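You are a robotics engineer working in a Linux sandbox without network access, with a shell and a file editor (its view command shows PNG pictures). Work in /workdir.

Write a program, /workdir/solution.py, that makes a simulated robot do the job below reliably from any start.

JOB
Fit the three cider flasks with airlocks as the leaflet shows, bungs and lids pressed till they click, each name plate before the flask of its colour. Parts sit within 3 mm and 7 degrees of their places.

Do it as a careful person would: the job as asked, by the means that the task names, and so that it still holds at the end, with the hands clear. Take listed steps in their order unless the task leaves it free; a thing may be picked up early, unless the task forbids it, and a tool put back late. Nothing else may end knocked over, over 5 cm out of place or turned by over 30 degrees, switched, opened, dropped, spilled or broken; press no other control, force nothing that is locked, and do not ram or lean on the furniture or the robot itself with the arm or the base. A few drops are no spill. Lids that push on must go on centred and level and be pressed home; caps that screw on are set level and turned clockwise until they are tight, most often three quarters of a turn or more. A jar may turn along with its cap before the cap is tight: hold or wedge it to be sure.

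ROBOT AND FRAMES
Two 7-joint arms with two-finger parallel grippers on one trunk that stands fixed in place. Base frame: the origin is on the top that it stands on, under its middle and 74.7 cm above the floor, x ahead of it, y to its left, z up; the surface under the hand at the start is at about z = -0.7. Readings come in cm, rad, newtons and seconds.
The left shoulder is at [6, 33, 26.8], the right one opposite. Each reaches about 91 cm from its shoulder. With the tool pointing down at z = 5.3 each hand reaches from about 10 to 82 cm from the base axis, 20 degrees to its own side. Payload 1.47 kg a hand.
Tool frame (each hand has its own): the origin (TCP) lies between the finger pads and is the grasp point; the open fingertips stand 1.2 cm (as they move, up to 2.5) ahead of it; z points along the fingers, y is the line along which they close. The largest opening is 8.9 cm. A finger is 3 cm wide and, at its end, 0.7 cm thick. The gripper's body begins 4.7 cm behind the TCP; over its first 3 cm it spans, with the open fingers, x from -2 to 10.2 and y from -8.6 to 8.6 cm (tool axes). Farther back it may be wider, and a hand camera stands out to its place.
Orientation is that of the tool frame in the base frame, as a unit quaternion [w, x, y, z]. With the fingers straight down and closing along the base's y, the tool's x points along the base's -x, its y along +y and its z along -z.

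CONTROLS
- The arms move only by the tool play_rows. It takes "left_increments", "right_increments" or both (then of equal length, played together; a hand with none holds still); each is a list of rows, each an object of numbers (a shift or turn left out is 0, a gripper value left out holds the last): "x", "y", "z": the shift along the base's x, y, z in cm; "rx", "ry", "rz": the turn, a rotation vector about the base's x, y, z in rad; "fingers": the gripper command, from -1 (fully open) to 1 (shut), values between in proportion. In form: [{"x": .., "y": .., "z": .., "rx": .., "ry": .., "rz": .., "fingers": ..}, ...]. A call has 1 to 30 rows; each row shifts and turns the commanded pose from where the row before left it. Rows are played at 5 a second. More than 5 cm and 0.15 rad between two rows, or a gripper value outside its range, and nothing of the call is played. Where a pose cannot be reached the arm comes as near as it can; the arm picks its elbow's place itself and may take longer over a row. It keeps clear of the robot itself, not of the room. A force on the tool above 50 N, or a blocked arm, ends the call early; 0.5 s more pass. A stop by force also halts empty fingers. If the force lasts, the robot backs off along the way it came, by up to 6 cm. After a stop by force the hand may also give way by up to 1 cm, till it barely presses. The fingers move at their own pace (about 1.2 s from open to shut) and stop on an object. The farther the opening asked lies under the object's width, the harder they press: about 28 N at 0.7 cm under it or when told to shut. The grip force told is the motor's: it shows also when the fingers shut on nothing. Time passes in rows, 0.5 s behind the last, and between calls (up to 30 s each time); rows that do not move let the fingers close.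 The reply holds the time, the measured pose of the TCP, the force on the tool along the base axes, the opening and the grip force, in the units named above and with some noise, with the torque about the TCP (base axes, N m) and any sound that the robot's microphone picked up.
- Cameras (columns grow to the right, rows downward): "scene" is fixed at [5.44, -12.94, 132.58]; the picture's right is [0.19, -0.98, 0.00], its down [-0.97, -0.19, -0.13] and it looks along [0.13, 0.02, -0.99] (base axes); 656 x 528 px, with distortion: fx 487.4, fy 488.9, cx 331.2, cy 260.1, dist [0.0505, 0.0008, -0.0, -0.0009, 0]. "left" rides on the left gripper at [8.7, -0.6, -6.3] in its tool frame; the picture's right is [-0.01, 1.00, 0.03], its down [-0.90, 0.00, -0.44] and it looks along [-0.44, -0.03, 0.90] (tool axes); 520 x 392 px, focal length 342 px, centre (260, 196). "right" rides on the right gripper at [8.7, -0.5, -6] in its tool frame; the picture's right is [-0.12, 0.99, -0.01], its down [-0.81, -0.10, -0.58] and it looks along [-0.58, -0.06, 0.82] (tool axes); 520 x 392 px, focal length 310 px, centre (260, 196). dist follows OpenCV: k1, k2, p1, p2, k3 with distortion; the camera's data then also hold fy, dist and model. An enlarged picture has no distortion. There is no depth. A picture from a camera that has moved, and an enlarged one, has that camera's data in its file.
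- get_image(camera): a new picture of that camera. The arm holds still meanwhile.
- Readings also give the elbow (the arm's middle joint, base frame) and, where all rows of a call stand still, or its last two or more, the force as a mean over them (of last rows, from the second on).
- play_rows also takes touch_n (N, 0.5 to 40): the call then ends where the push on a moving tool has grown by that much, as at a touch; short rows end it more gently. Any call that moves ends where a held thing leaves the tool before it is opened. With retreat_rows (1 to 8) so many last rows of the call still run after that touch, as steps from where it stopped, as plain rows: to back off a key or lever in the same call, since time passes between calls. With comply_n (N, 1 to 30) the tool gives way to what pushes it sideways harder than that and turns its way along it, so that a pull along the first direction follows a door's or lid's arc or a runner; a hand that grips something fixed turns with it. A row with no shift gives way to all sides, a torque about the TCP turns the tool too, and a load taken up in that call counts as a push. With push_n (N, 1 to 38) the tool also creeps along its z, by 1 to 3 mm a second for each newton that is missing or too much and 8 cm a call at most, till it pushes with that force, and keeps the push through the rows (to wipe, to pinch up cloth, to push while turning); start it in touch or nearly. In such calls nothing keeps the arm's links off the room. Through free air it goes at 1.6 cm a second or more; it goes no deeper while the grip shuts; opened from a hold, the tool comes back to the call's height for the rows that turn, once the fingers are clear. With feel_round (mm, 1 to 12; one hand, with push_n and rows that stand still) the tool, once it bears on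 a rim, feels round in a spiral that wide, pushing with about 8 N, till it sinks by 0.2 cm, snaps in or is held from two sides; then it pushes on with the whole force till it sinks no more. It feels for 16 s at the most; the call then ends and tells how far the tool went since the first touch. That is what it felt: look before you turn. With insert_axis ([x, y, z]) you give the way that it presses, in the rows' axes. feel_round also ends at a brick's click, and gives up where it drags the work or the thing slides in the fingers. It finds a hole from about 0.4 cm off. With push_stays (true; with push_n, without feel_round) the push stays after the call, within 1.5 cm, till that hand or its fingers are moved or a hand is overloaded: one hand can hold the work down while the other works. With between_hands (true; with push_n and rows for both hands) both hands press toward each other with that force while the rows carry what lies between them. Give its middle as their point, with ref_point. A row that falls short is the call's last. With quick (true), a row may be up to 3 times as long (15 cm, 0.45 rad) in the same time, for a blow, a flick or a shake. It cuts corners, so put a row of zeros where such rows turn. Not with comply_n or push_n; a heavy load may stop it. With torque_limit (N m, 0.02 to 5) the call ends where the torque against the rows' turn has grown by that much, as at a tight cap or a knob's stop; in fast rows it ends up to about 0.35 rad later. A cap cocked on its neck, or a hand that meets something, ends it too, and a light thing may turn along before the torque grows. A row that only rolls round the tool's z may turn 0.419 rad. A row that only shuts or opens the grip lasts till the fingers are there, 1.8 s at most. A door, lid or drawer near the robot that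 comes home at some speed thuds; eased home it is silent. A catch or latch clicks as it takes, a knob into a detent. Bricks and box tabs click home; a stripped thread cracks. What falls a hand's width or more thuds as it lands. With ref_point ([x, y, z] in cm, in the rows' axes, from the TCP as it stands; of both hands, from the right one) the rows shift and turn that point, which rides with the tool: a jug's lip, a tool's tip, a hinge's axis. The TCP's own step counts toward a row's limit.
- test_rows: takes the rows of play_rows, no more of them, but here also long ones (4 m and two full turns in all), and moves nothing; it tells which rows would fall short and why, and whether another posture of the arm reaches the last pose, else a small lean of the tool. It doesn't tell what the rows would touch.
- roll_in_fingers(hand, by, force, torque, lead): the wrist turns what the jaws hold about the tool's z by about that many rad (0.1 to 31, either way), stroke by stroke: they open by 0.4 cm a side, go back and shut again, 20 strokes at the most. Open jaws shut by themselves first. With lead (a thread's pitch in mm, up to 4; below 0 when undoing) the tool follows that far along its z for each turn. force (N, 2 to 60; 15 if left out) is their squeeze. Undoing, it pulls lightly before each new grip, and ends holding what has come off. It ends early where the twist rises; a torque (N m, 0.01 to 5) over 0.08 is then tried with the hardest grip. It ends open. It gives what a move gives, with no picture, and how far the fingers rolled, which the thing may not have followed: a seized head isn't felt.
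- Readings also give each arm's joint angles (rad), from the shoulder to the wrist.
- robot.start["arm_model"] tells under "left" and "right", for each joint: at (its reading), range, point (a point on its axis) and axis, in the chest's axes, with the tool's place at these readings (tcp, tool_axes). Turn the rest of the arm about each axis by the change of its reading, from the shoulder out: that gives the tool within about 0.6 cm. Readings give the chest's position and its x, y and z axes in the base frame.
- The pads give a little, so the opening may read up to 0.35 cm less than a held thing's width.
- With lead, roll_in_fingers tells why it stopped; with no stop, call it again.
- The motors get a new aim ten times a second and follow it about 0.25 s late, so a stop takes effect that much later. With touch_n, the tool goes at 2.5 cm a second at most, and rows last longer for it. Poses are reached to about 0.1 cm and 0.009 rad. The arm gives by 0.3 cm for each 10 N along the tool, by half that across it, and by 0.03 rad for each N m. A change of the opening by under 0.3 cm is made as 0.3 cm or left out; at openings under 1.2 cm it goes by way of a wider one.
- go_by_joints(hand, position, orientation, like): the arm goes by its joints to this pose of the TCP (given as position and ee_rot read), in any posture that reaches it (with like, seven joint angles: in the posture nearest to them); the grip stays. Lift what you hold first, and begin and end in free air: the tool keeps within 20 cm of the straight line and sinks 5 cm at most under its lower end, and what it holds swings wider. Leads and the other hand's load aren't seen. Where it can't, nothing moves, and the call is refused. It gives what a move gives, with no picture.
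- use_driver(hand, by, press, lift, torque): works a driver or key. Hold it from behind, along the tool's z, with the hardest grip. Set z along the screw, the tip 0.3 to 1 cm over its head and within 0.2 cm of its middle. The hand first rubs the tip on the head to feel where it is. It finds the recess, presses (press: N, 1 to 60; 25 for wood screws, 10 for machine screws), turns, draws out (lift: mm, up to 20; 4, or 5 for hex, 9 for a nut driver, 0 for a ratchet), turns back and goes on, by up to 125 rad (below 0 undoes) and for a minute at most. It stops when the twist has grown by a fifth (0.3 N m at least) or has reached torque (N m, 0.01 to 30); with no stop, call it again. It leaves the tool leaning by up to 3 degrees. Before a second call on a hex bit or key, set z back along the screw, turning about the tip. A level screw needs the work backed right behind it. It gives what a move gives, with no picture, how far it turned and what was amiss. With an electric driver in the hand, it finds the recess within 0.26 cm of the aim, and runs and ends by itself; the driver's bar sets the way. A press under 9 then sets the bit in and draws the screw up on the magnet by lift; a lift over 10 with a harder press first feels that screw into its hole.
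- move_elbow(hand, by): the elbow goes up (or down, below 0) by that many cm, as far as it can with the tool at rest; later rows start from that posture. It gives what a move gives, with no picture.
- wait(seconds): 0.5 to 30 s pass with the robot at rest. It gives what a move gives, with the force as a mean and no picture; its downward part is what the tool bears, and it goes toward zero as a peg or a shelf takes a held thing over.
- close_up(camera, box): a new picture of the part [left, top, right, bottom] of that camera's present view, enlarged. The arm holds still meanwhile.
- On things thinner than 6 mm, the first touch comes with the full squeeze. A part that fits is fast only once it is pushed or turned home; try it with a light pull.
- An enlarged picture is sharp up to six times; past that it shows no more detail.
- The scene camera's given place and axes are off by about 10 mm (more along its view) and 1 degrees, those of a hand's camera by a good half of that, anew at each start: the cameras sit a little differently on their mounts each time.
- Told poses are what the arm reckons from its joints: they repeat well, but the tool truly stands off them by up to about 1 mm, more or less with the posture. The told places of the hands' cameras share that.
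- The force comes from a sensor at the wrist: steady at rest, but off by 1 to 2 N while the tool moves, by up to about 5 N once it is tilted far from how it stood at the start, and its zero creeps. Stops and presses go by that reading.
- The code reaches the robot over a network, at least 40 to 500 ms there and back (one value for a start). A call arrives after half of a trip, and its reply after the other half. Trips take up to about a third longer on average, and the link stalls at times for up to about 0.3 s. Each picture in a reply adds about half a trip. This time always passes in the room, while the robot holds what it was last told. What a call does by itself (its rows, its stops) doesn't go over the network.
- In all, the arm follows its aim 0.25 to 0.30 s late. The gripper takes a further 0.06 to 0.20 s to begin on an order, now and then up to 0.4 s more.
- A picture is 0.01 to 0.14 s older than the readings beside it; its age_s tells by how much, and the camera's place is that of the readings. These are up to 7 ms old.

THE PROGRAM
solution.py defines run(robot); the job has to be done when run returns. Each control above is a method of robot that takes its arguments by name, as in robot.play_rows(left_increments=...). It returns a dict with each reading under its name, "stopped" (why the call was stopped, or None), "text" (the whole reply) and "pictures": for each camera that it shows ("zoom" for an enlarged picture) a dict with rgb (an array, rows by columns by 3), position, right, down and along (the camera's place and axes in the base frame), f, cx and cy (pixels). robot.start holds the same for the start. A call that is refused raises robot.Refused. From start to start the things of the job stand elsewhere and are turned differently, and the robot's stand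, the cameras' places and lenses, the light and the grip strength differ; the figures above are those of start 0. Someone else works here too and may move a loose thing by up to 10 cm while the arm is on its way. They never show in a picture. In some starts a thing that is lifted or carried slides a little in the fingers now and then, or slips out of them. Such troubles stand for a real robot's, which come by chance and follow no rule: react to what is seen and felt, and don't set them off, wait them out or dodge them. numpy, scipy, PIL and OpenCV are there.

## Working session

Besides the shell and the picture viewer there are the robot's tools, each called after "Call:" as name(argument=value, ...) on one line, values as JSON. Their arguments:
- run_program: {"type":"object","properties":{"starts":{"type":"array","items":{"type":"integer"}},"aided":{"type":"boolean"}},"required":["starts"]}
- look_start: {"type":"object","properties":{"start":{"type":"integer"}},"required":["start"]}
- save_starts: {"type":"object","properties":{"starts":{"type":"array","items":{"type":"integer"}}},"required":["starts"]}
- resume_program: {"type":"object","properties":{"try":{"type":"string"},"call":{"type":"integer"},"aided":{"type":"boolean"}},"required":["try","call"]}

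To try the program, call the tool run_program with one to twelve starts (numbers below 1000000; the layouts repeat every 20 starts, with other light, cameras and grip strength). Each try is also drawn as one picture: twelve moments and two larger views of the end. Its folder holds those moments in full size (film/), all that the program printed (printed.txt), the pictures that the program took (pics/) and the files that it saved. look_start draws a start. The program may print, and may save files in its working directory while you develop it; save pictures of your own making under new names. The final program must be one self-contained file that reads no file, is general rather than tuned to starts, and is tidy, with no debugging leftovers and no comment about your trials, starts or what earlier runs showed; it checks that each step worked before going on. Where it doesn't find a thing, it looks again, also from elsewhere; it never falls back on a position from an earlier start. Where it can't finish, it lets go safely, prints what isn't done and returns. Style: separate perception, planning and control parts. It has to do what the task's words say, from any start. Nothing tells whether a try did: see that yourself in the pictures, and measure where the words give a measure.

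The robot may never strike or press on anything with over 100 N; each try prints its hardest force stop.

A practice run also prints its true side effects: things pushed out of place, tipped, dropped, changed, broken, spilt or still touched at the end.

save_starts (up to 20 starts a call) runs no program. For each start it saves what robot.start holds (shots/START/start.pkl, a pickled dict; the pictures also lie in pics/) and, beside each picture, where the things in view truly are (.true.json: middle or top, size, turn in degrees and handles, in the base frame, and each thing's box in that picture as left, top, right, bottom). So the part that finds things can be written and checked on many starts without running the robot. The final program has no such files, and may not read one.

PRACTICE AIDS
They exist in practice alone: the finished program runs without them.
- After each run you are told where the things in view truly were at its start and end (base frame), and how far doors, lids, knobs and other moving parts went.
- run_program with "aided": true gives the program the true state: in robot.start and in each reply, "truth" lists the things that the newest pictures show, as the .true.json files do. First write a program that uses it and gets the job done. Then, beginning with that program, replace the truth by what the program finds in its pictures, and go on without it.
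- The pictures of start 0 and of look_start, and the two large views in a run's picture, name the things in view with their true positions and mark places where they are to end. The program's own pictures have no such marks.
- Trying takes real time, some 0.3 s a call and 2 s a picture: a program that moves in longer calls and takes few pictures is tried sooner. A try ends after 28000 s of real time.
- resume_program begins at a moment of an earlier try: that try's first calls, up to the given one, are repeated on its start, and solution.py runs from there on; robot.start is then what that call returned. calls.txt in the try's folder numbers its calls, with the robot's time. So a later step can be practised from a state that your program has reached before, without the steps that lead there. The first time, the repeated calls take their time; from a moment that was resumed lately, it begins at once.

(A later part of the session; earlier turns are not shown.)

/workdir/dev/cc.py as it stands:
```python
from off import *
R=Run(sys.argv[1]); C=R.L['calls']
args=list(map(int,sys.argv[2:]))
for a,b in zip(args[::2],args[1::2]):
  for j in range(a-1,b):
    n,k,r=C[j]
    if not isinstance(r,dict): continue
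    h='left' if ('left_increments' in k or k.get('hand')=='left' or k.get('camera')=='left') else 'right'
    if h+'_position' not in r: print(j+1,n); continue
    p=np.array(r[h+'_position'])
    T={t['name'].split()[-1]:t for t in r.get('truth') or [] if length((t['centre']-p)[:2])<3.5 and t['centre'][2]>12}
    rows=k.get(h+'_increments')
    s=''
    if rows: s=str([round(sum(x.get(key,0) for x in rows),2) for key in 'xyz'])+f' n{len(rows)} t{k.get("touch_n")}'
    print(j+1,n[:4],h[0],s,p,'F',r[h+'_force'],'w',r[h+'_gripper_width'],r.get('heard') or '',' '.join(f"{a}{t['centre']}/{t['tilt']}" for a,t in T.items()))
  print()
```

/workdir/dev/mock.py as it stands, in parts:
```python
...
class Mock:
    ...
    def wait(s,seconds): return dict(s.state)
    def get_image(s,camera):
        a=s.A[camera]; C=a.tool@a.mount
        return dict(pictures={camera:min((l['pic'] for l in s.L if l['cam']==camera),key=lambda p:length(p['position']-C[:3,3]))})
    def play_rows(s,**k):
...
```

```bash
cd /workdir; cat src/20_perception.py
```

```text
# ======================================================================================
# Perception: pictures, and fitting the edges of a model to them
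# ======================================================================================

EDGE_CONTRAST = 0.08  # the relative change of colour at which an edge counts half
EDGE_NOISE = 1.5  # px
MODEL_ERROR = 0.06


def ramp(values, zero, one):
    return np.clip((values - zero) / (one - zero), 0, 1)


def sampled(image, pixels):
    """An image's values at a two-dimensional array of pixel positions."""
    return cv2.remap(image, pixels.astype(np.float32), None, cv2.INTER_LINEAR, borderMode=cv2.BORDER_REPLICATE)


def tints_of(rgb):
    """Redness, yellowness and brightness on a logarithmic scale, along the last axis."""
    red, green, blue = np.moveaxis(np.log(rgb + np.float32(8)), -1, 0)
    return np.stack([red - green, green - blue, (red + green + blue) / 3], axis=-1)


class View:
    """A picture from a hand's camera, with the robot as it stood at that moment."""

    def __init__(self, picture, arm, robot_spheres):
        self.rgb = np.asarray(picture["rgb"], np.float32)
        self.size = self.rgb.shape[1::-1]
        self.focal, self.centre = picture["f"], np.array([picture["cx"], picture["cy"]]) - 0.5
        self.arm, self.told_pose = arm, camera_pose(picture)
        self.tool = self.told_pose @ inverse(arm.mount)
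        self.fingers = Thing(finger_shape(arm.opening), self.tool)
        self.robot_distance = np.full(self.rgb.shape[:2], np.inf, np.float32)
        self.chances = {}  # by kind of part, how likely each pixel is to show one
        distances = length(robot_spheres[:, :3] - self.eye) - robot_spheres[:, 3]
        for index in np.argsort(-distances):
            *centre, radius = robot_spheres[index]
            self.paint(self.robot_distance, centre + (radius + 1.4) * BALL, distances[index])

    @property
    def pose(self):
        return self.told_pose @ self.arm.mount_error

    @property
    def eye(self):
        return self.pose[:3, 3]

    @property
    def rays(self):
        pixels = np.stack(np.meshgrid(*map(np.arange, self.size)), axis=-1)
        return (pixels - self.centre) / self.focal @ self.pose[:3, :2].T + self.pose[:3, 2]

    def zoom(self, thing):
        """How many pixels a centimetre of a thing spans."""
        return self.focal / length(thing.middle - self.eye)

    def project(self, points):
        pose = self.pose
        local = (points - pose[:3, 3]) @ pose[:3, :3]
        return self.centre + self.focal * local[..., :2] / np.maximum(local[..., 2:], 0.5)

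    def paint(self, image, corners, value):
        if ((corners - self.eye) @ self.pose[:3, 2]).max() > 2:
            cv2.fillConvexPoly(image, cv2.convexHull(np.int32(self.project(corners) * 8)), value, shift=3)

    def silhouette(self, things, grown=0):
        mask = np.zeros(self.rgb.shape[:2], np.uint8)
        for thing in things:
            for solid in thing.shape.solids:
                self.paint(mask, thing.to_world(solid.corners), 1)
        return cv2.dilate(mask, np.ones((2 * grown + 1,) * 2, np.uint8)) > 0

    def uncovered(self, things):
        """The pixels that show neither the robot nor any of the things."""
        return np.isinf(self.robot_distance) & ~self.silhouette([self.fingers], 6) & ~self.silhouette(things, 2)

    def shows(self, points, screens=()):
        """Whether each point is in the picture, and behind neither an arm nor one of the screens."""
        eye, pixels = self.eye, self.project(points)
        shown = np.all((pixels > 3) & (pixels < np.subtract(self.size, 4)), axis=1)
        columns, rows = pixels[shown].round().astype(int).T
        shown[shown] = self.robot_distance[rows, columns] > length(points[shown] - eye)
        rays = unit(points - eye)
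        for screen in screens:
            near = shown & (length(np.cross(rays, screen.middle - eye)) < screen.radius + 0.2)
            if near.any():
                shown[near] = ~screen.hides(eye, points[near], 0.1)
        return shown

    @property
    def tints(self):
        return tints_of(cv2.GaussianBlur(self.rgb, (0, 0), 0.8))

    def seen_from_above(self, image, frame, cells, pitch):
        """An image of this view laid out on a grid in the xy plane of a frame; rows run along y."""
        lens = np.array([[self.focal, 0, self.centre[0]], [0, self.focal, self.centre[1]], [0, 0, 1]])
        to_pixels = lens @ (inverse(self.pose) @ frame)[:3, [0, 1, 3]] * (pitch, pitch, 1)
        return cv2.warpPerspective(np.float32(image), to_pixels, cells, flags=cv2.INTER_LINEAR | cv2.WARP_INVERSE_MAP)


BALL = unit(np.array([step for step in itertools.product((-1, 0, 1), repeat=3) if any(step)], float))


def freedom(shifts=(), turns=(), growth=0.0):
    """The ways in which a thing may be off: rows of shift, turn and growth, each as large as is usual."""
    rows = [[*shift, 0, 0, 0, 0] for shift in shifts] + [[0, 0, 0, *turn, 0] for turn in turns]
    rows = np.array(rows + [[0, 0, 0, 0, 0, 0, growth]])
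    return rows[rows.any(axis=1)]


def sliding(shift, turn=0.0, rise=0.0, growth=0.0):
    """The freedom of a thing that stands on something level."""
    return freedom([shift * X, shift * Y, rise * Z], [turn * Z], growth)


def varied(thing, change):
    middle = thing.middle
    pose = shifted(middle + change[:3]) @ turned(change[3:6]) @ shifted(-middle) @ thing.pose
    return replace(thing, pose=pose, scale=thing.scale * np.exp(change[6]))


class Trace:
    """The edges of a thing that a view shows, and the picture's edges across each of them."""

    def __init__(self, thing, view, screens, reach):
        points, tangents = thing.edges(view.eye, 4 / view.zoom(thing))
        screens = [screen for screen in (*screens, view.fingers) if screen.shape is not thing.shape
                   or length(screen.middle - thing.middle) > 0.5 * thing.radius]
        shown = view.shows(points, screens)
        self.share_shown = shown.sum() / max(len(shown), 1)
        points, tangents = points[shown], tangents[shown]
        pixels = view.project(points)
        along = unit(view.project(points + 0.01 * tangents) - pixels)
        across = along[:, ::-1] * (1, -1)
        rates = np.einsum("nij,nj->ni", view.project(points[:, None] + 0.01 * np.eye(3)) - pixels[:, None], across) / 0.01
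        growth = np.einsum("ni,ni->n", points - thing.pose[:3, 3], rates)
        self.thing_rates = np.column_stack([rates, np.cross(points - thing.middle, rates), growth])
        axes = view.pose[:3, :3]
        self.camera_rates = -np.hstack([rates @ axes, np.cross(points - view.eye, rates) @ axes])
        self.strengths = self.offsets = np.zeros((0, 2 * reach + 1), np.float32)
        if len(points):
            self.find_edges(view.rgb, view.chances.get(thing.shape), pixels, along, across, reach)

    def find_edges(self, rgb, chances, pixels, along, across, reach):
        """Edges count less where the thing's colour is on neither side of them."""
        steps = np.arange(-reach - 2, reach + 3)
        lines = pixels[:, None] + steps[:, None] * across[:, None]
        before, on, after = (sampled(rgb, lines + side * along[:, None]) for side in (-1, 0, 1))
        colours = (before + on + after) / 3
        slopes = length(colours[:, 2:] - colours[:, :-2])
        left, middle, right = slopes[:, :-2], slopes[:, 1:-1], slopes[:, 2:]
        peaks = (middle > left) & (middle >= right)
        contrast = np.maximum(middle - length(after - before)[:, 2:-2], 0) / (length(colours[:, 2:-2]) + 40)
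        self.strengths = peaks * contrast / (contrast + EDGE_CONTRAST)
        if chances is not None:
            self.strengths *= ramp(cv2.dilate(sampled(chances, lines), np.ones((1, 7), np.uint8)), -0.2, 0.5)[:, 2:-2]
        self.offsets = steps[2:-2] + peaks * (right - left) / np.maximum(2 * (2 * middle - left - right), 1e-6)

    def matches(self, width, change=np.zeros(7)):
        """For each sample, the offset and the merit of the best edge within about width px of where a change puts it."""
        expected = (self.thing_rates @ change)[:, None]
        merits = self.strengths * np.exp(-0.5 * ((self.offsets - expected) / width) ** 2)
        best = np.arange(len(merits)), merits.argmax(axis=1)
        return self.offsets[best], merits[best]


def best_change(thing, views, screens, free, finest):
    """The change of a thing that puts most of its edges on edges of the pictures."""
    zoom = max(view.zoom(thing) for view in views)
    sway = zoom * (length(free[:, :3]) + 0.6 * thing.radius * length(free[:, 3:])).max()
    reach = int(np.clip(3 * sway, 5, 90))
    traces = [Trace(thing, view, screens, reach) for view in views]
    strengths = np.vstack([trace.strengths for trace in traces])
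    if len(strengths) < 8:
        return np.zeros(7)
    rates = np.float32(np.vstack([trace.thing_rates for trace in traces]) @ free.T)
    stride = 1 + len(rates) // 300
    strengths, rates = np.pad(strengths[::stride], ((0, 0), (1, 1))), rates[::stride]
    chance, count = np.random.default_rng(0), 20 * len(free) ** 2
    guesses, spread = np.zeros((1, len(free))), 1.3
    for _ in range(5):
        fresh = np.resize(guesses, (count, len(free))) + spread * chance.normal(size=(count, len(free)))
        guesses, spread = np.vstack([guesses, fresh]), spread * 0.5
        width = max(finest, 0.4 * sway * spread)
        evidence = cv2.dilate(strengths, np.ones((1, 2 * int(0.7 * width) + 1), np.uint8))
        evidence = cv2.GaussianBlur(evidence, (2 * int(2 * width) + 1, 1), 0.7 * width)
        evidence[:, [0, -1]] = 0
        columns = np.clip(np.float32(guesses) @ rates.T + reach + 1.5, 0, 2 * reach + 2).astype(np.int32)
        scores = evidence[np.arange(len(rates)), columns].mean(axis=1) * (1 - 0.01 * length(guesses) ** 2)
        guesses = guesses[np.argsort(-scores)[:count // 16]]
    return guesses[0] @ free


def settle(thing, views, screens, free, widths=(2.5, 1.5, 1.2)):
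    """Draws a thing that is nearly right onto the edges of the pictures, by least squares."""
    for width in widths:
        traces = [Trace(thing, view, screens, int(3 * width)) for view in views]
        offsets, merits = np.hstack([trace.matches(width) for trace in traces])
        rates = np.vstack([trace.thing_rates for trace in traces]) @ free.T
        weighted = rates.T * merits / EDGE_NOISE ** 2
        thing = varied(thing, np.linalg.solve(weighted @ rates + np.eye(len(free)), weighted @ offsets) @ free)
    return thing


def model_blur(thing, views):
    """How many pixels the edges may be off because the model is not exact."""
    return max([1.0] + [view.zoom(thing) * MODEL_ERROR for view in views])


def fit(thing, views, screens, free, blur=1.0):
    """Searches for a thing within its freedom; with more blur, the views may disagree more."""
    blur *= model_blur(thing, views)
    rough = varied(thing, best_change(thing, views, screens, free, blur))
    return settle(rough, views, screens, free, np.multiply((2.5, 1.5, 1.2), blur))


def support(thing, views, screens, blur=1.0):
    """How well the pictures show the thing's edges where it is thought to be, from 0 to 1."""
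    width = 1.2 * blur * model_blur(thing, views)
    merits = np.concatenate([Trace(thing, view, screens, int(3 * width)).matches(width)[1] for view in views])
    return merits.sum() / (len(merits) + 10)


def best_fit(guesses, views, screens, free, blur=1.0):
    """The guess that can be fitted to the views best, and its support."""
    def rated(things):
        return max(((thing, support(thing, views, screens, blur)) for thing in things), key=lambda pair: pair[1])

    best, _ = rated([fit(guess, views, screens, free, blur) for guess in guesses])
    return rated([best, fit(best, views, screens, 0.5 * free, blur)])


def share_shown(thing, views, screens):
    """How many whole sights of a thing the views add up to."""
    return sum(Trace(thing, view, screens, 1).share_shown for view in views)


def calibrate(landmark, views, screens, rise=0.4):
    """Corrects the cameras' mounts so that all views agree on a standing landmark, and returns it.

    Its height may be off by about rise.
    """
    arms = list({view.arm: None for view in views})
    usual, free = np.array([0.5, 0.5, 0.5, 0.01, 0.01, 0.01]), sliding(1.2, 0.05, rise, 0.04)
    for leeway, width in ((1.2, 3), (0.8, 3), (0.5, 2), (0, 4), (0, 2), (0, 1.5), (0, 1.2)):
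        errors = [np.concatenate(difference(np.eye(4), arm.mount_error)) / usual for arm in arms]
        pull = -np.concatenate([*errors, np.zeros(len(free))])
        normal = np.eye(len(pull))
        for view in views:
            loose = sliding(leeway, 0.02 * leeway, leeway)
            change = best_change(landmark, [view], screens, loose, 2.0) if leeway else np.zeros(7)
            trace = Trace(landmark, view, screens, int(3 * width + 40 * leeway))
            offsets, merits = trace.matches(width, change)
            rates = np.hstack([trace.camera_rates * usual, trace.thing_rates @ free.T])
            columns = np.r_[6 * arms.index(view.arm) + np.arange(6), -len(free):0]
            weighted = rates.T * merits / EDGE_NOISE ** 2
            normal[np.ix_(columns, columns)] += weighted @ rates
            pull[columns] += weighted @ offsets
        steps = np.linalg.solve(normal, pull)
        for arm, step in zip(arms, steps[:-len(free)].reshape(-1, 6) * usual):
            arm.mount_error = arm.mount_error @ shifted(step[:3]) @ turned(step[3:])
        landmark = varied(landmark, steps[-len(free):] @ free)
    return landmark
```

```bash
cd /workdir
cat > dev/x_fling.py <<'E'
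import numpy as np, signal
def run(robot):
    signal.alarm(900)
    np.set_printoptions(formatter={'float':lambda x:'%+.2f'%x})
    S={}
    def show(tag,r):
        S['p']=p=np.array(r['left_position'])
        T={t['name'].split()[-1]:t for t in r.get('truth') or [] if np.hypot(*(t['centre']-p)[:2])<3.5 and t['centre'][2]>12}
        print(tag,'p',p-C,' '.join(f"{k}{np.round(np.subtract(T[k]['centre'],(35,10.2,0)),1).tolist()}/{T[k]['tilt']}/{T[k]['yaw']}" for k in ('bell','lid','cup') if k in T),'F',r['left_force'],r.get('heard') or '',flush=True)
    def to(tag,g,n=2,**k):
        d=(C+g-S['p'])/n
        show(tag,robot.play_rows(left_increments=[dict(x=float(d[0]),y=float(d[1]),z=float(d[2]))]*n,**k))
    def by(tag,d,n=1,**k):
        show(tag,robot.play_rows(left_increments=[dict(x=d[0]/n,y=d[1]/n,z=d[2]/n)]*n,**k))
    C=np.array([35.10,10.20,28.0])
    robot.get_image(camera='left'); show('start',robot.wait(seconds=.5))
    to('over',(0,0,1.2),3); to('over',(0,0,1.2)); by('mouth',(0,0,-.6),3)
    for i in range(8): by(' side+',(.05,0,0))
    for i in range(16): by(' side-',(-.05,0,0))
    to('mid',(0,0,.6),4); to('mid',(0,0,.6))
    for i in range(12): by(' down',(0,0,-.05))
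    for i in range(4): by(' wedged+',(0,.05,0))
    for i in range(8): by(' wedged-',(0,-.05,0))
    for i in range(4): by(' wedged+',(0,.05,0))
    for i in range(7): by(' up',(0,0,.1))
E
cp dev/x_fling.py solution.py
```

```text
(no output)
```

Call:
resume_program(try="028_start113", call=473, aided=true)

```text
start 113: the program ran to its end; ended at 789 s after 66 calls; force stops 0; side effects: tf lid is still touched; picture: runs/034_start113/film.png
truly, at the start (base frame, cm): airlock cup middle [36.1, 51.3, 3.8], turned 108.0 degrees; airlock bell middle [28.9, -30.7, 1.6], turned -175.0 degrees; red name plate middle [33.9, -17.9, 2.7], turned 96.0 degrees; airlock cup middle [51.7, 58.1, 3.8], turned 65.0 degrees; airlock bell middle [17.7, 68.7, 1.6], turned 80.0 degrees; yellow name plate middle [34.7, -26.1, 2.7], turned -84.0 degrees; airlock cup middle [47.7, 68.8, 3.8], turned -50.0 degrees; airlock bell middle [49.2, 26.3, 1.6], turned -25.0 degrees; green name plate middle [33.1, -9.8, 2.7], turned -84.0 degrees; rubber bung middle [49.8, 8.4, 1.3], turned -134.0 degrees; airlock lid middle [40.2, 59.0, 1.0], turned -90.0 degrees; rubber bung middle [47.6, -9.1, 1.3], turned -79.0 degrees; airlock lid middle [46.9, -23.3, 1.0], turned 109.0 degrees; rubber bung middle [41.0, 66.8, 1.3], turned 124.0 degrees; airlock lid middle [58.4, 42.6, 1.0], turned 172.0 degrees; airlock rest middle [27.8, 57.8, 1.2], turned -93.0 degrees
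truly, at the end (base frame, cm): airlock cup middle [35.0, 10.1, 21.3], turned 39.0 degrees; airlock bell middle [35.3, 10.2, 23.8], turned -141.0 degrees; red name plate middle [22.8, 35.6, 2.6], turned 95.0 degrees; airlock cup middle [33.1, 36.3, 21.3], turned 39.0 degrees; airlock bell middle [33.9, 23.3, 23.8], turned -12.0 degrees; yellow name plate middle [23.8, 22.5, 2.6], turned -86.0 degrees; airlock cup middle [34.0, 23.3, 21.3], turned -104.0 degrees; green name plate middle [24.7, 9.5, 2.6], turned -86.0 degrees; rubber bung middle [33.1, 36.4, 18.3], turned -100.0 degrees; airlock lid middle [33.2, 54.8, 1.0], turned -47.0 degrees; rubber bung middle [35.0, 10.2, 18.3], turned -78.0 degrees; airlock lid middle [35.0, 10.2, 26.0], turned 130.0 degrees; rubber bung middle [34.1, 23.3, 18.3], turned 49.0 degrees; airlock lid middle [33.1, 36.3, 25.4], turned 155.0 degrees; slotted block middle [33.9, -17.9, 0.5], turned -84.0 degrees
id[0.0, 0.0, 25.5]/0/130.0 cup[0.0, 0.0, 21.3]/0/39.0 F [0.3, -0.6, 4.1] 
 wedged- p [-0.04 +0.06 +0.26] bell[0.3, 0.0, 23.8]/0/-141.0 lid[0.0, 0.0, 25.5]/0/130.0 cup[0.0, 0.0, 21.3]/0/39.0 F [-0.3, 0.7, 4.5] 
 wedged- p [-0.03 +0.05 +0.26] bell[0.3, 0.0, 23.8]/0/-141.0 lid[0.0, 0.0, 25.5]/0/130.0 cup[0.0, 0.0, 21.3]/0/39.0 F [0.0, 0.7, 4.4] 
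 wedged- p [-0.01 +0.03 +0.26] bell[0.3, 0.0, 23.8]/0/-142.0 lid[0.0, 0.0, 25.5]/0/130.0 cup[0.0, 0.0, 21.3]/0/39.0 F [-0.4, 1.0, 4.4] 
 wedged- p [-0.03 +0.02 +0.22] bell[0.3, 0.0, 23.8]/0/-142.0 lid[0.0, -0.1, 25.5]/0/130.0 cup[0.0, 0.0, 21.3]/0/39.0 F [0.4, 1.3, 4.3] 
 wedged- p [+0.02 -0.03 +0.24] bell[0.4, 0.0, 23.8]/1/-142.0 lid[0.1, -0.1, 25.5]/1/130.0 cup[0.0, 0.0, 21.3]/1/39.0 F [-0.8, 2.0, 4.8] 
 wedged- p [-0.01 -0.07 +0.26] bell[0.4, 0.0, 23.8]/1/-141.0 lid[0.0, -0.1, 25.5]/1/130.0 cup[0.0, 0.0, 21.3]/0/39.0 F [0.1, 2.0, 4.3] 
 wedged- p [+0.00 -0.12 +0.27] bell[0.4, -0.1, 23.8]/1/-141.0 lid[0.0, -0.2, 25.5]/1/130.0 cup[0.0, -0.1, 21.3]/1/39.0 F [0.0, 2.8, 4.6] 
 wedged+ p [+0.01 -0.11 +0.26] bell[0.4, 0.0, 23.8]/1/-141.0 lid[0.0, -0.2, 25.5]/1/130.0 cup[0.0, -0.1, 21.3]/1/39.0 F [-0.5, 1.8, 4.4] 
 wedged+ p [+0.02 -0.10 +0.26] bell[0.4, -0.1, 23.8]/1/-141.0 lid[0.1, -0.2, 25.5]/1/130.0 cup[0.0, -0.1, 21.3]/1/39.0 F [-0.5, 1.8, 4.1] 
 wedged+ p [-0.01 -0.04 +0.25] bell[0.3, 0.0, 23.8]/0/-141.0 lid[0.0, -0.1, 25.5]/0/130.0 cup[0.0, -0.1, 21.3]/0/39.0 F [0.2, 0.7, 4.1] 
 wedged+ p [-0.01 -0.04 +0.25] bell[0.3, 0.0, 23.8]/0/-141.0 lid[0.0, -0.1, 25.5]/0/130.0 cup[0.0, -0.1, 21.3]/0/39.0 F [0.2, 0.7, 4.1] 
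 up p [-0.04 +0.02 +0.26] bell[0.3, 0.0, 23.8]/0/-141.0 lid[0.0, 0.0, 25.5]/0/130.0 cup[0.0, -0.1, 21.3]/0/39.0 F [0.3, 0.2, 2.9] 
 up p [-0.05 +0.02 +0.28] bell[0.3, 0.0, 23.8]/0/-141.0 lid[0.0, 0.0, 25.5]/0/130.0 cup[0.0, -0.1, 21.3]/0/39.0 F [0.3, 0.3, 1.1] 
 up p [-0.06 +0.02 +0.32] bell[0.3, 0.0, 23.8]/0/-141.0 lid[0.0, 0.0, 25.6]/1/130.0 cup[0.0, -0.1, 21.3]/0/39.0 F [0.3, 0.6, 0.0] 
 up p [-0.06 +0.01 +0.46] bell[0.3, 0.0, 23.8]/0/-141.0 lid[0.0, 0.0, 25.7]/0/130.0 cup[0.0, -0.1, 21.3]/0/39.0 F [0.4, 0.7, -0.2] 
 up p [-0.08 +0.01 +0.57] bell[0.3, 0.0, 23.8]/0/-141.0 lid[0.0, 0.0, 25.8]/0/130.0 cup[0.0, -0.1, 21.3]/0/39.0 F [0.2, 0.8, -0.3] 
 up p [-0.04 +0.01 +0.68] bell[0.3, 0.0, 23.8]/0/-141.0 lid[0.0, 0.0, 25.9]/0/130.0 cup[0.0, -0.1, 21.3]/0/39.0 F [0.2, 0.7, -0.2] 
 up p [-0.02 +0.01 +0.73] bell[0.3, 0.0, 23.8]/0/-141.0 lid[0.0, 0.0, 26.0]/0/130.0 cup[0.0, -0.1, 21.3]/0/39.0 F [0.2, 0.5, -0.2]
```

```bash
cd /workdir; head -50 runs/034_start113/printed.txt | sed 's/\.0 / /g; s/, / /g'
```

```text
start p [-0.08 +0.08 +1.83] bell[0.0 0.1 23.8]/0/-143 lid[-0.1 0.0 27.3]/0/129 cup[0.0 0.0 21.3]/0/37 F [0.1 0.3 -0.1] 
over p [-0.04 +0.00 +1.22] bell[0.0 0.1 23.8]/0/-143 lid[0.0 0.0 26.7]/0/129 cup[0.0 0.0 21.3]/0/37 F [0.3 0.4 -0.2] 
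over p [+0.05 -0.02 +1.21] bell[0.0 0.1 23.8]/0/-143 lid[0.1 -0.1 26.6]/0/129 cup[0.0 0.0 21.3]/0/37 F [-0.1 0.8 -0.1] 
mouth p [+0.05 -0.04 +0.58] bell[0.0 0.1 23.8]/0/-143 lid[0.1 -0.1 26.0]/0/129 cup[0.0 0.0 21.3]/0/37 F [0.0 0.4 -0.1] 
 side+ p [+0.05 -0.05 +0.59] bell[0.0 0.1 23.8]/0/-143 lid[0.1 -0.1 26.0]/0/129 cup[0.0 0.0 21.3]/0/37 F [0.0 0.4 0.0] 
 side+ p [+0.15 +0.04 +0.60] bell[0.0 0.1 23.8]/0/-143 lid[0.2 0.0 26.0]/0/129 cup[0.0 0.0 21.2]/0/37 F [0.0 0.5 -0.2] 
 side+ p [+0.14 +0.04 +0.60] bell[0.0 0.2 23.8]/0/-143 lid[0.2 0.0 26.0]/0/129 cup[0.0 0.0 21.3]/0/37 F [0.0 0.5 -0.1] 
 side+ p [+0.28 -0.03 +0.61] bell[0.1 0.1 23.8]/0/-142 lid[0.3 -0.1 26.0]/2/129 cup[0.1 -0.1 21.2]/0/38 F [-0.4 0.4 0.2] 
 side+ p [+0.28 -0.03 +0.61] bell[0.1 0.1 23.8]/0/-142 lid[0.3 -0.1 26.0]/2/129 cup[0.1 -0.1 21.2]/0/38 F [-0.2 0.5 0.2] 
 side+ p [+0.28 -0.03 +0.61] bell[0.1 0.1 23.8]/0/-142 lid[0.3 -0.1 26.0]/2/129 cup[0.1 -0.1 21.2]/0/38 F [-0.3 0.5 0.2] 
 side+ p [+0.40 -0.05 +0.59] bell[0.4 0.0 23.8]/1/-142 lid[0.4 -0.1 26.0]/4/129 cup[0.1 -0.1 21.3]/1/38 F [-0.2 0.8 0.2] 
 side+ p [+0.38 -0.05 +0.60] bell[0.4 0.0 23.8]/1/-142 lid[0.4 -0.1 26.0]/4/129 cup[0.1 -0.1 21.3]/1/38 F [-0.1 0.6 0.0] 
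 side- p [+0.38 -0.05 +0.60] bell[0.4 0.0 23.8]/1/-142 lid[0.4 -0.1 26.0]/4/129 cup[0.1 -0.1 21.3]/1/38 F [-0.2 0.7 0.2] 
 side- p [+0.39 -0.05 +0.60] bell[0.5 -0.1 23.8]/1/-142 lid[0.4 -0.1 26.0]/4/129 cup[0.1 -0.1 21.3]/1/38 F [-0.1 0.6 0.0] 
 side- p [+0.26 -0.03 +0.61] bell[0.4 0.0 23.8]/0/-142 lid[0.3 -0.1 25.9]/4/129 cup[0.1 -0.1 21.3]/0/38 F [0.0 0.5 -0.2] 
 side- p [+0.27 -0.03 +0.60] bell[0.4 0.0 23.8]/0/-142 lid[0.3 -0.1 25.9]/4/129 cup[0.1 -0.1 21.3]/0/38 F [0.1 0.6 -0.1] 
 side- p [+0.27 -0.03 +0.60] bell[0.4 0.0 23.8]/0/-142 lid[0.3 -0.1 25.9]/4/129 cup[0.1 -0.1 21.3]/0/38 F [0.1 0.6 -0.2] 
 side- p [+0.16 -0.06 +0.58] bell[0.4 0.0 23.8]/0/-142 lid[0.2 -0.1 25.9]/4/129 cup[0.1 -0.1 21.2]/0/38 F [0.1 0.7 -0.1] 
 side- p [+0.13 +0.03 +0.58] bell[0.4 0.0 23.8]/0/-142 lid[0.1 0.0 25.9]/4/129 cup[0.1 -0.1 21.2]/0/38 F [0.1 0.6 -0.3] 
 side- p [+0.03 -0.03 +0.59] bell[0.4 0.0 23.8]/0/-142 lid[0.0 -0.1 25.9]/4/129 cup[0.1 -0.1 21.2]/0/38 F [0.4 0.8 0.0] 
 side- p [+0.03 -0.03 +0.59] bell[0.4 0.0 23.8]/0/-142 lid[0.0 -0.1 25.9]/4/129 cup[0.1 -0.1 21.2]/0/38 F [0.3 0.8 -0.2] 
 side- p [-0.12 +0.03 +0.57] bell[0.3 0.0 23.8]/1/-141 lid[-0.1 -0.1 25.9]/4/129 cup[0.0 0.0 21.3]/1/39 F [0.3 0.7 0.1] 
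 side- p [-0.11 +0.03 +0.56] bell[0.3 0.0 23.8]/1/-141 lid[-0.1 -0.1 25.9]/4/129 cup[0.0 0.0 21.3]/1/39 F [0.2 0.7 0.0] 
 side- p [-0.11 +0.04 +0.57] bell[0.3 0.0 23.8]/0/-141 lid[-0.1 -0.1 25.9]/4/129 cup[0.0 0.0 21.3]/1/39 F [0.2 0.7 0.0] 
 side- p [-0.20 -0.05 +0.56] bell[0.2 0.0 23.8]/1/-141 lid[-0.2 -0.1 25.9]/4/129 cup[0.0 0.0 21.3]/2/39 F [0.3 0.6 0.2] 
 side- p [-0.20 -0.04 +0.56] bell[0.2 0.0 23.8]/1/-141 lid[-0.2 -0.1 25.9]/4/129 cup[0.0 0.0 21.3]/2/39 F [0.2 0.5 0.2] 
 side- p [-0.32 +0.02 +0.54] bell[0.1 0.0 23.9]/3/-141 lid[-0.3 -0.1 25.9]/4/129 cup[-0.1 0.0 21.3]/3/39 F [0.3 0.7 -0.2] 
 side- p [-0.31 +0.02 +0.54] bell[0.1 0.0 23.9]/3/-141 lid[-0.3 -0.1 25.8]/3/129 cup[-0.1 0.0 21.3]/3/39 F [0.4 0.7 -0.1] 
mid p [-0.01 -0.07 +0.64] bell[0.4 0.0 23.8]/0/-141 lid[0.0 -0.1 25.9]/3/129 cup[0.0 0.0 21.2]/0/39 F [0.4 0.8 -0.1] 
mid p [-0.10 +0.03 +0.64] bell[0.4 0.0 23.8]/0/-141 lid[-0.1 0.0 25.9]/3/129 cup[0.0 0.0 21.3]/0/39 F [0.3 0.6 0.0] 
 down p [-0.08 +0.02 +0.53] bell[0.4 0.0 23.8]/0/-141 lid[-0.1 0.0 25.8]/3/129 cup[0.0 0.0 21.3]/0/39 F [0.2 0.6 -0.1] 
 down p [-0.08 +0.02 +0.54] bell[0.4 0.0 23.8]/0/-141 lid[-0.1 0.0 25.8]/3/129 cup[0.0 0.0 21.3]/0/39 F [0.3 0.5 0.0] 
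 down p [-0.08 +0.02 +0.54] bell[0.4 0.0 23.8]/0/-141 lid[-0.1 0.0 25.8]/3/129 cup[0.0 0.0 21.3]/0/39 F [0.2 0.6 0.0] 
 down p [-0.08 +0.02 +0.42] bell[0.4 0.0 23.8]/0/-141 lid[-0.1 0.0 25.7]/3/129 cup[0.0 0.0 21.3]/0/39 F [0.2 0.6 0.1] 
 down p [-0.08 +0.02 +0.43] bell[0.4 0.0 23.8]/0/-141 lid[-0.1 0.0 25.7]/3/129 cup[0.0 0.0 21.3]/0/39 F [0.3 0.6 0.1] 
 down p [-0.08 +0.03 +0.34] bell[0.3 0.0 23.8]/0/-141 lid[0.0 0.0 25.6]/3/129 cup[0.0 0.0 21.3]/0/39 F [0.6 0.6 0.2] 
 down p [-0.08 +0.03 +0.34] bell[0.3 0.0 23.8]/0/-141 lid[-0.1 0.0 25.6]/3/129 cup[0.0 0.0 21.3]/0/39 F [0.5 0.7 0.3] 
 down p [-0.07 +0.03 +0.27] bell[0.3 0.0 23.8]/0/-141 lid[0.0 0.0 25.5]/1/129 cup[0.0 0.0 21.3]/0/39 F [0.3 0.3 1.0] 
 down p [-0.06 +0.03 +0.26] bell[0.3 0.0 23.8]/0/-141 lid[0.0 0.0 25.5]/1/130 cup[0.0 0.0 21.3]/0/39 F [0.1 0.6 2.4] 
 down p [-0.06 +0.03 +0.26] bell[0.3 0.0 23.8]/0/-141 lid[0.0 0.0 25.5]/1/130 cup[0.0 0.0 21.3]/0/39 F [0.3 0.5 2.6] 
 down p [-0.04 +0.02 +0.24] bell[0.3 0.0 23.8]/0/-141 lid[0.0 0.0 25.5]/1/130 cup[0.0 0.0 21.3]/0/39 F [-0.3 0.8 4.3] 
 down p [-0.02 +0.00 +0.24] bell[0.3 0.0 23.8]/0/-141 lid[0.0 -0.1 25.5]/1/130 cup[0.0 0.0 21.3]/0/39 F [-0.2 0.9 4.4] 
 wedged+ p [-0.02 +0.02 +0.24] bell[0.3 0.0 23.8]/0/-141 lid[0.0 0.0 25.5]/0/130 cup[0.0 0.0 21.3]/0/39 F [0.3 0.1 4.1] 
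 wedged+ p [-0.03 +0.04 +0.24] bell[0.3 0.0 23.8]/0/-141 lid[0.0 0.0 25.5]/0/130 cup[0.0 0.0 21.3]/0/39 F [0.2 0.4 4.2] 
 wedged+ p [-0.04 +0.07 +0.24] bell[0.3 0.0 23.8]/0/-141 lid[0.0 0.0 25.5]/0/130 cup[0.0 0.0 21.3]/0/39 F [0.4 0.0 4.1] 
 wedged+ p [-0.03 +0.08 +0.27] bell[0.3 0.0 23.8]/0/-141 lid[0.0 0.0 25.5]/0/129 cup[0.0 0.0 21.3]/0/39 F [-0.6 -0.8 4.3] 
 wedged- p [-0.05 +0.08 +0.26] bell[0.3 0.0 23.8]/0/-141 lid[0.0 0.0 25.5]/0/130 cup[0.0 0.0 21.3]/0/39 F [0.3 -0.6 4.1] 
 wedged- p [-0.04 +0.06 +0.26] bell[0.3 0.0 23.8]/0/-141 lid[0.0 0.0 25.5]/0/130 cup[0.0 0.0 21.3]/0/39 F [-0.3 0.7 4.5] 
 wedged- p [-0.03 +0.05 +0.26] bell[0.3 0.0 23.8]/0/-141 lid[0.0 0.0 25.5]/0/130 cup[0.0 0.0 21.3]/0/39 F [0.0 0.7 4.4] 
 wedged- p [-0.01 +0.03 +0.26] bell[0.3 0.0 23.8]/0/-142 lid[0.0 0.0 25.5]/0/130 cup[0.0 0.0 21.3]/0/39 F [-0.4 1.0 4.4] 
```

```bash
cd /workdir; cat > dev/x_fling.py <<'E'
import numpy as np, signal
def run(robot):
    signal.alarm(1200)
    np.set_printoptions(formatter={'float':lambda x:'%+.2f'%x})
    S={}
    def show(tag,r):
        S['p']=p=np.array(r['left_position'])
        T={t['name'].split()[-1]:t for t in r.get('truth') or [] if np.hypot(*(t['centre']-p)[:2])<3.5 and t['centre'][2]>12}
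        if tag: print(tag,'p',p-C,' '.join(f"{k}{np.round(np.subtract(T[k]['centre'],(35,10.2,0)),1).tolist()}/{T[k]['tilt']}" for k in ('bell','lid','cup') if k in T).replace(',',''),'F',r['left_force'],r.get('heard') or '',flush=True)
    def path(tag,P,**k):
        D=np.diff([S['c'],*P],axis=0); S['c']=np.array(P[-1],float)
        show(tag,robot.play_rows(left_increments=[dict(x=float(d[0]),y=float(d[1]),z=float(d[2])) for d in D],**k))
    def to(tag,g,n=2,**k): path(tag,np.linspace(S['c'],g,n+1)[1:],**k)
    def sweep(r):
        to('',(0,0,1.15),3)
        a=np.arange(14)*np.pi/6
        path('sweep',[(r/2,0,1.15),*np.c_[r*np.cos(a),r*np.sin(a),a*0+1.15],(r/2,0,1.15),(0,0,1.15),(0,0,1.6),(0,0,2)])
    C=np.array([35.06,10.22,28.0])
    robot.get_image(camera='left'); show('start',robot.wait(seconds=.5)); S['c']=S['p']-C
    to('up',(0,0,3),3); to('down',(0,0,1.5),5); S['c']=S['p']-C
    for o in [(.2,0),(0,.2),(-.2,0),(0,-.2),(0,0),(.05,0),(0,.05),(-.05,0),(0,-.05),(0,0),(.1,0),(0,0),(0,.1),(0,0),(-.1,0),(0,0),(0,-.1),(0,0),(0,0)]:
        to('',(*o,2),1); to(str(o),(*o,.8),4); to('   in',(*o,.15),3); to('   up',(*o,1.15),3); sweep(.92)
E
cp dev/x_fling.py solution.py
```

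```text
(no output)
```

Call:
resume_program(try="028_start113", call=473, aided=true)

```text
start 113: the program ran to its end; ended at 932 s after 118 calls; force stops 0; side effects: tf lid is still touched; picture: runs/035_start113/film.png
truly, at the start (base frame, cm): airlock cup middle [36.1, 51.3, 3.8], turned 108.0 degrees; airlock bell middle [28.9, -30.7, 1.6], turned -175.0 degrees; red name plate middle [33.9, -17.9, 2.7], turned 96.0 degrees; airlock cup middle [51.7, 58.1, 3.8], turned 65.0 degrees; airlock bell middle [17.7, 68.7, 1.6], turned 80.0 degrees; yellow name plate middle [34.7, -26.1, 2.7], turned -84.0 degrees; airlock cup middle [47.7, 68.8, 3.8], turned -50.0 degrees; airlock bell middle [49.2, 26.3, 1.6], turned -25.0 degrees; green name plate middle [33.1, -9.8, 2.7], turned -84.0 degrees; rubber bung middle [49.8, 8.4, 1.3], turned -134.0 degrees; airlock lid middle [40.2, 59.0, 1.0], turned -90.0 degrees; rubber bung middle [47.6, -9.1, 1.3], turned -79.0 degrees; airlock lid middle [46.9, -23.3, 1.0], turned 109.0 degrees; rubber bung middle [41.0, 66.8, 1.3], turned 124.0 degrees; airlock lid middle [58.4, 42.6, 1.0], turned 172.0 degrees; airlock rest middle [27.8, 57.8, 1.2], turned -93.0 degrees
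truly, at the end (base frame, cm): airlock cup middle [35.1, 10.2, 21.9], turned 88.0 degrees; airlock bell middle [34.7, 10.3, 24.4], turned -77.0 degrees; red name plate middle [22.8, 35.6, 2.6], turned 95.0 degrees; airlock cup middle [33.1, 36.3, 21.3], turned 39.0 degrees; airlock bell middle [33.9, 23.3, 23.8], turned -12.0 degrees; yellow name plate middle [23.8, 22.5, 2.6], turned -86.0 degrees; airlock cup middle [34.0, 23.3, 21.3], turned -104.0 degrees; green name plate middle [24.7, 9.5, 2.6], turned -86.0 degrees; rubber bung middle [33.1, 36.4, 18.3], turned -100.0 degrees; airlock lid middle [33.2, 54.8, 1.0], turned -47.0 degrees; rubber bung middle [35.0, 10.2, 18.3], turned -78.0 degrees; airlock lid middle [35.1, 10.2, 26.0], turned 139.0 degrees; rubber bung middle [34.1, 23.3, 18.3], turned 49.0 degrees; airlock lid middle [33.1, 36.3, 25.4], turned 155.0 degrees; slotted block middle [33.9, -17.9, 0.5], turned -84.0 degrees
 F [-3.2, 5.9, 18.1] 
   up p [+0.02 +0.04 +0.96] bell[-0.2 -0.1 23.8]/15 lid[0.0 0.0 25.7]/5 cup[0.0 0.0 21.3]/0 F [1.8, 1.1, 1.4] 
sweep p [+0.02 +0.01 +1.73] bell[-0.3 0.0 23.8]/8 lid[0.0 0.0 26.4]/2 cup[0.1 0.0 21.3]/0 F [0.3, 0.8, -0.1] 
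(-0.1, 0) p [+0.00 +0.00 +0.91] bell[-0.1 -0.1 23.8]/17 lid[0.0 0.0 25.6]/3 cup[0.0 0.0 21.2]/0 F [-0.5, 2.3, 7.4] 
   in p [-0.01 +0.00 +0.91] bell[-0.1 -0.1 23.8]/17 lid[0.0 0.0 25.6]/3 cup[0.0 0.0 21.2]/0 F [-2.2, 4.2, 17.7] 
   up p [-0.04 -0.02 +0.92] bell[-0.1 -0.1 23.8]/17 lid[-0.1 -0.1 25.6]/3 cup[0.0 -0.1 21.3]/1 F [1.2, 1.4, 1.5] 
sweep p [-0.01 -0.01 +1.66] bell[-0.2 0.0 23.8]/13 lid[0.0 0.0 26.4]/3 cup[0.0 0.0 21.3]/0 F [0.2, 0.6, -0.2] 
(0, 0) p [+0.05 -0.05 +0.88] bell[-0.1 -0.1 23.8]/18 lid[0.0 -0.1 25.6]/3 cup[0.0 0.0 21.2]/0 F [-1.7, 2.1, 7.3] 
   in p [+0.06 -0.04 +0.87] bell[0.0 -0.1 23.8]/18 lid[0.0 -0.1 25.6]/4 cup[0.0 0.0 21.2]/0 F [-3.8, 3.5, 17.1] 
   up p [+0.05 +0.00 +0.92] bell[-0.1 -0.1 23.8]/16 lid[0.0 0.0 25.6]/4 cup[0.0 0.0 21.2]/0 F [0.5, 0.6, 2.2] 
sweep p [-0.03 +0.04 +1.67] bell[-0.3 0.1 23.8]/7 lid[0.0 0.0 26.3]/3 cup[0.0 0.0 21.3]/0 F [0.0, 0.8, -0.4] 
(0, -0.1) p [+0.05 -0.05 +0.96] bell[-0.1 -0.1 23.8]/18 lid[0.0 -0.1 25.6]/3 cup[0.0 0.0 21.2]/0 F [-2.4, 3.1, 9.3] 
   in p [+0.06 -0.06 +0.94] bell[-0.1 -0.1 23.8]/18 lid[0.0 -0.1 25.6]/3 cup[0.0 0.0 21.2]/0 F [-5.9, 5.8, 20.0] 
   up p [+0.05 -0.04 +0.95] bell[-0.1 -0.1 23.8]/18 lid[0.0 0.0 25.6]/3 cup[0.0 0.0 21.2]/0 F [-1.3, 2.3, 4.6] 
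sweep p [+0.00 -0.01 +1.67] bell[-0.2 0.0 23.8]/11 lid[-0.1 0.0 26.3]/5 cup[0.0 0.0 21.3]/0 F [0.3, 0.7, -0.4] 
(0, 0) p [+0.06 -0.02 +0.91] bell[-0.1 -0.2 23.8]/16 lid[0.0 0.0 25.6]/5 cup[0.0 -0.1 21.2]/0 F [-2.6, 2.8, 9.2] 
   in p [+0.06 -0.02 +0.90] bell[-0.1 -0.2 23.8]/17 lid[0.0 0.0 25.6]/5 cup[0.0 -0.1 21.2]/0 F [-4.7, 3.9, 19.5] 
   up p [+0.06 -0.01 +0.93] bell[-0.1 -0.1 23.8]/16 lid[0.0 0.0 25.6]/5 cup[0.0 -0.1 21.2]/0 F [-1.3, 1.4, 4.3] 
sweep p [-0.06 +0.03 +1.61] bell[-0.4 0.1 23.8]/3 lid[-0.1 0.0 26.3]/3 cup[0.0 0.0 21.3]/0 F [0.2, 0.8, -0.2] 
(0, 0) p [+0.08 -0.06 +0.86] bell[-0.3 0.1 23.8]/5 lid[0.1 -0.1 25.5]/3 cup[0.0 0.0 21.3]/0 F [-1.1, 1.4, 6.4] 
   in p [+0.06 -0.09 +0.71] bell[-0.3 0.0 23.8]/2 lid[0.1 -0.1 25.4]/1 cup[0.0 -0.1 21.3]/1 F [-4.6, 3.0, 15.7] snap
   up p [+0.07 -0.01 +0.72] bell[-0.3 0.1 23.8]/2 lid[0.1 0.0 25.4]/1 cup[0.0 0.0 21.3]/1 F [1.7, 0.0, 0.0] 
sweep p [+0.09 +0.00 +1.41] bell[-0.3 0.1 24.4]/2 lid[0.1 0.0 26.0]/1 cup[0.1 0.0 21.9]/1 F [3.0, 0.1, -2.4]
```

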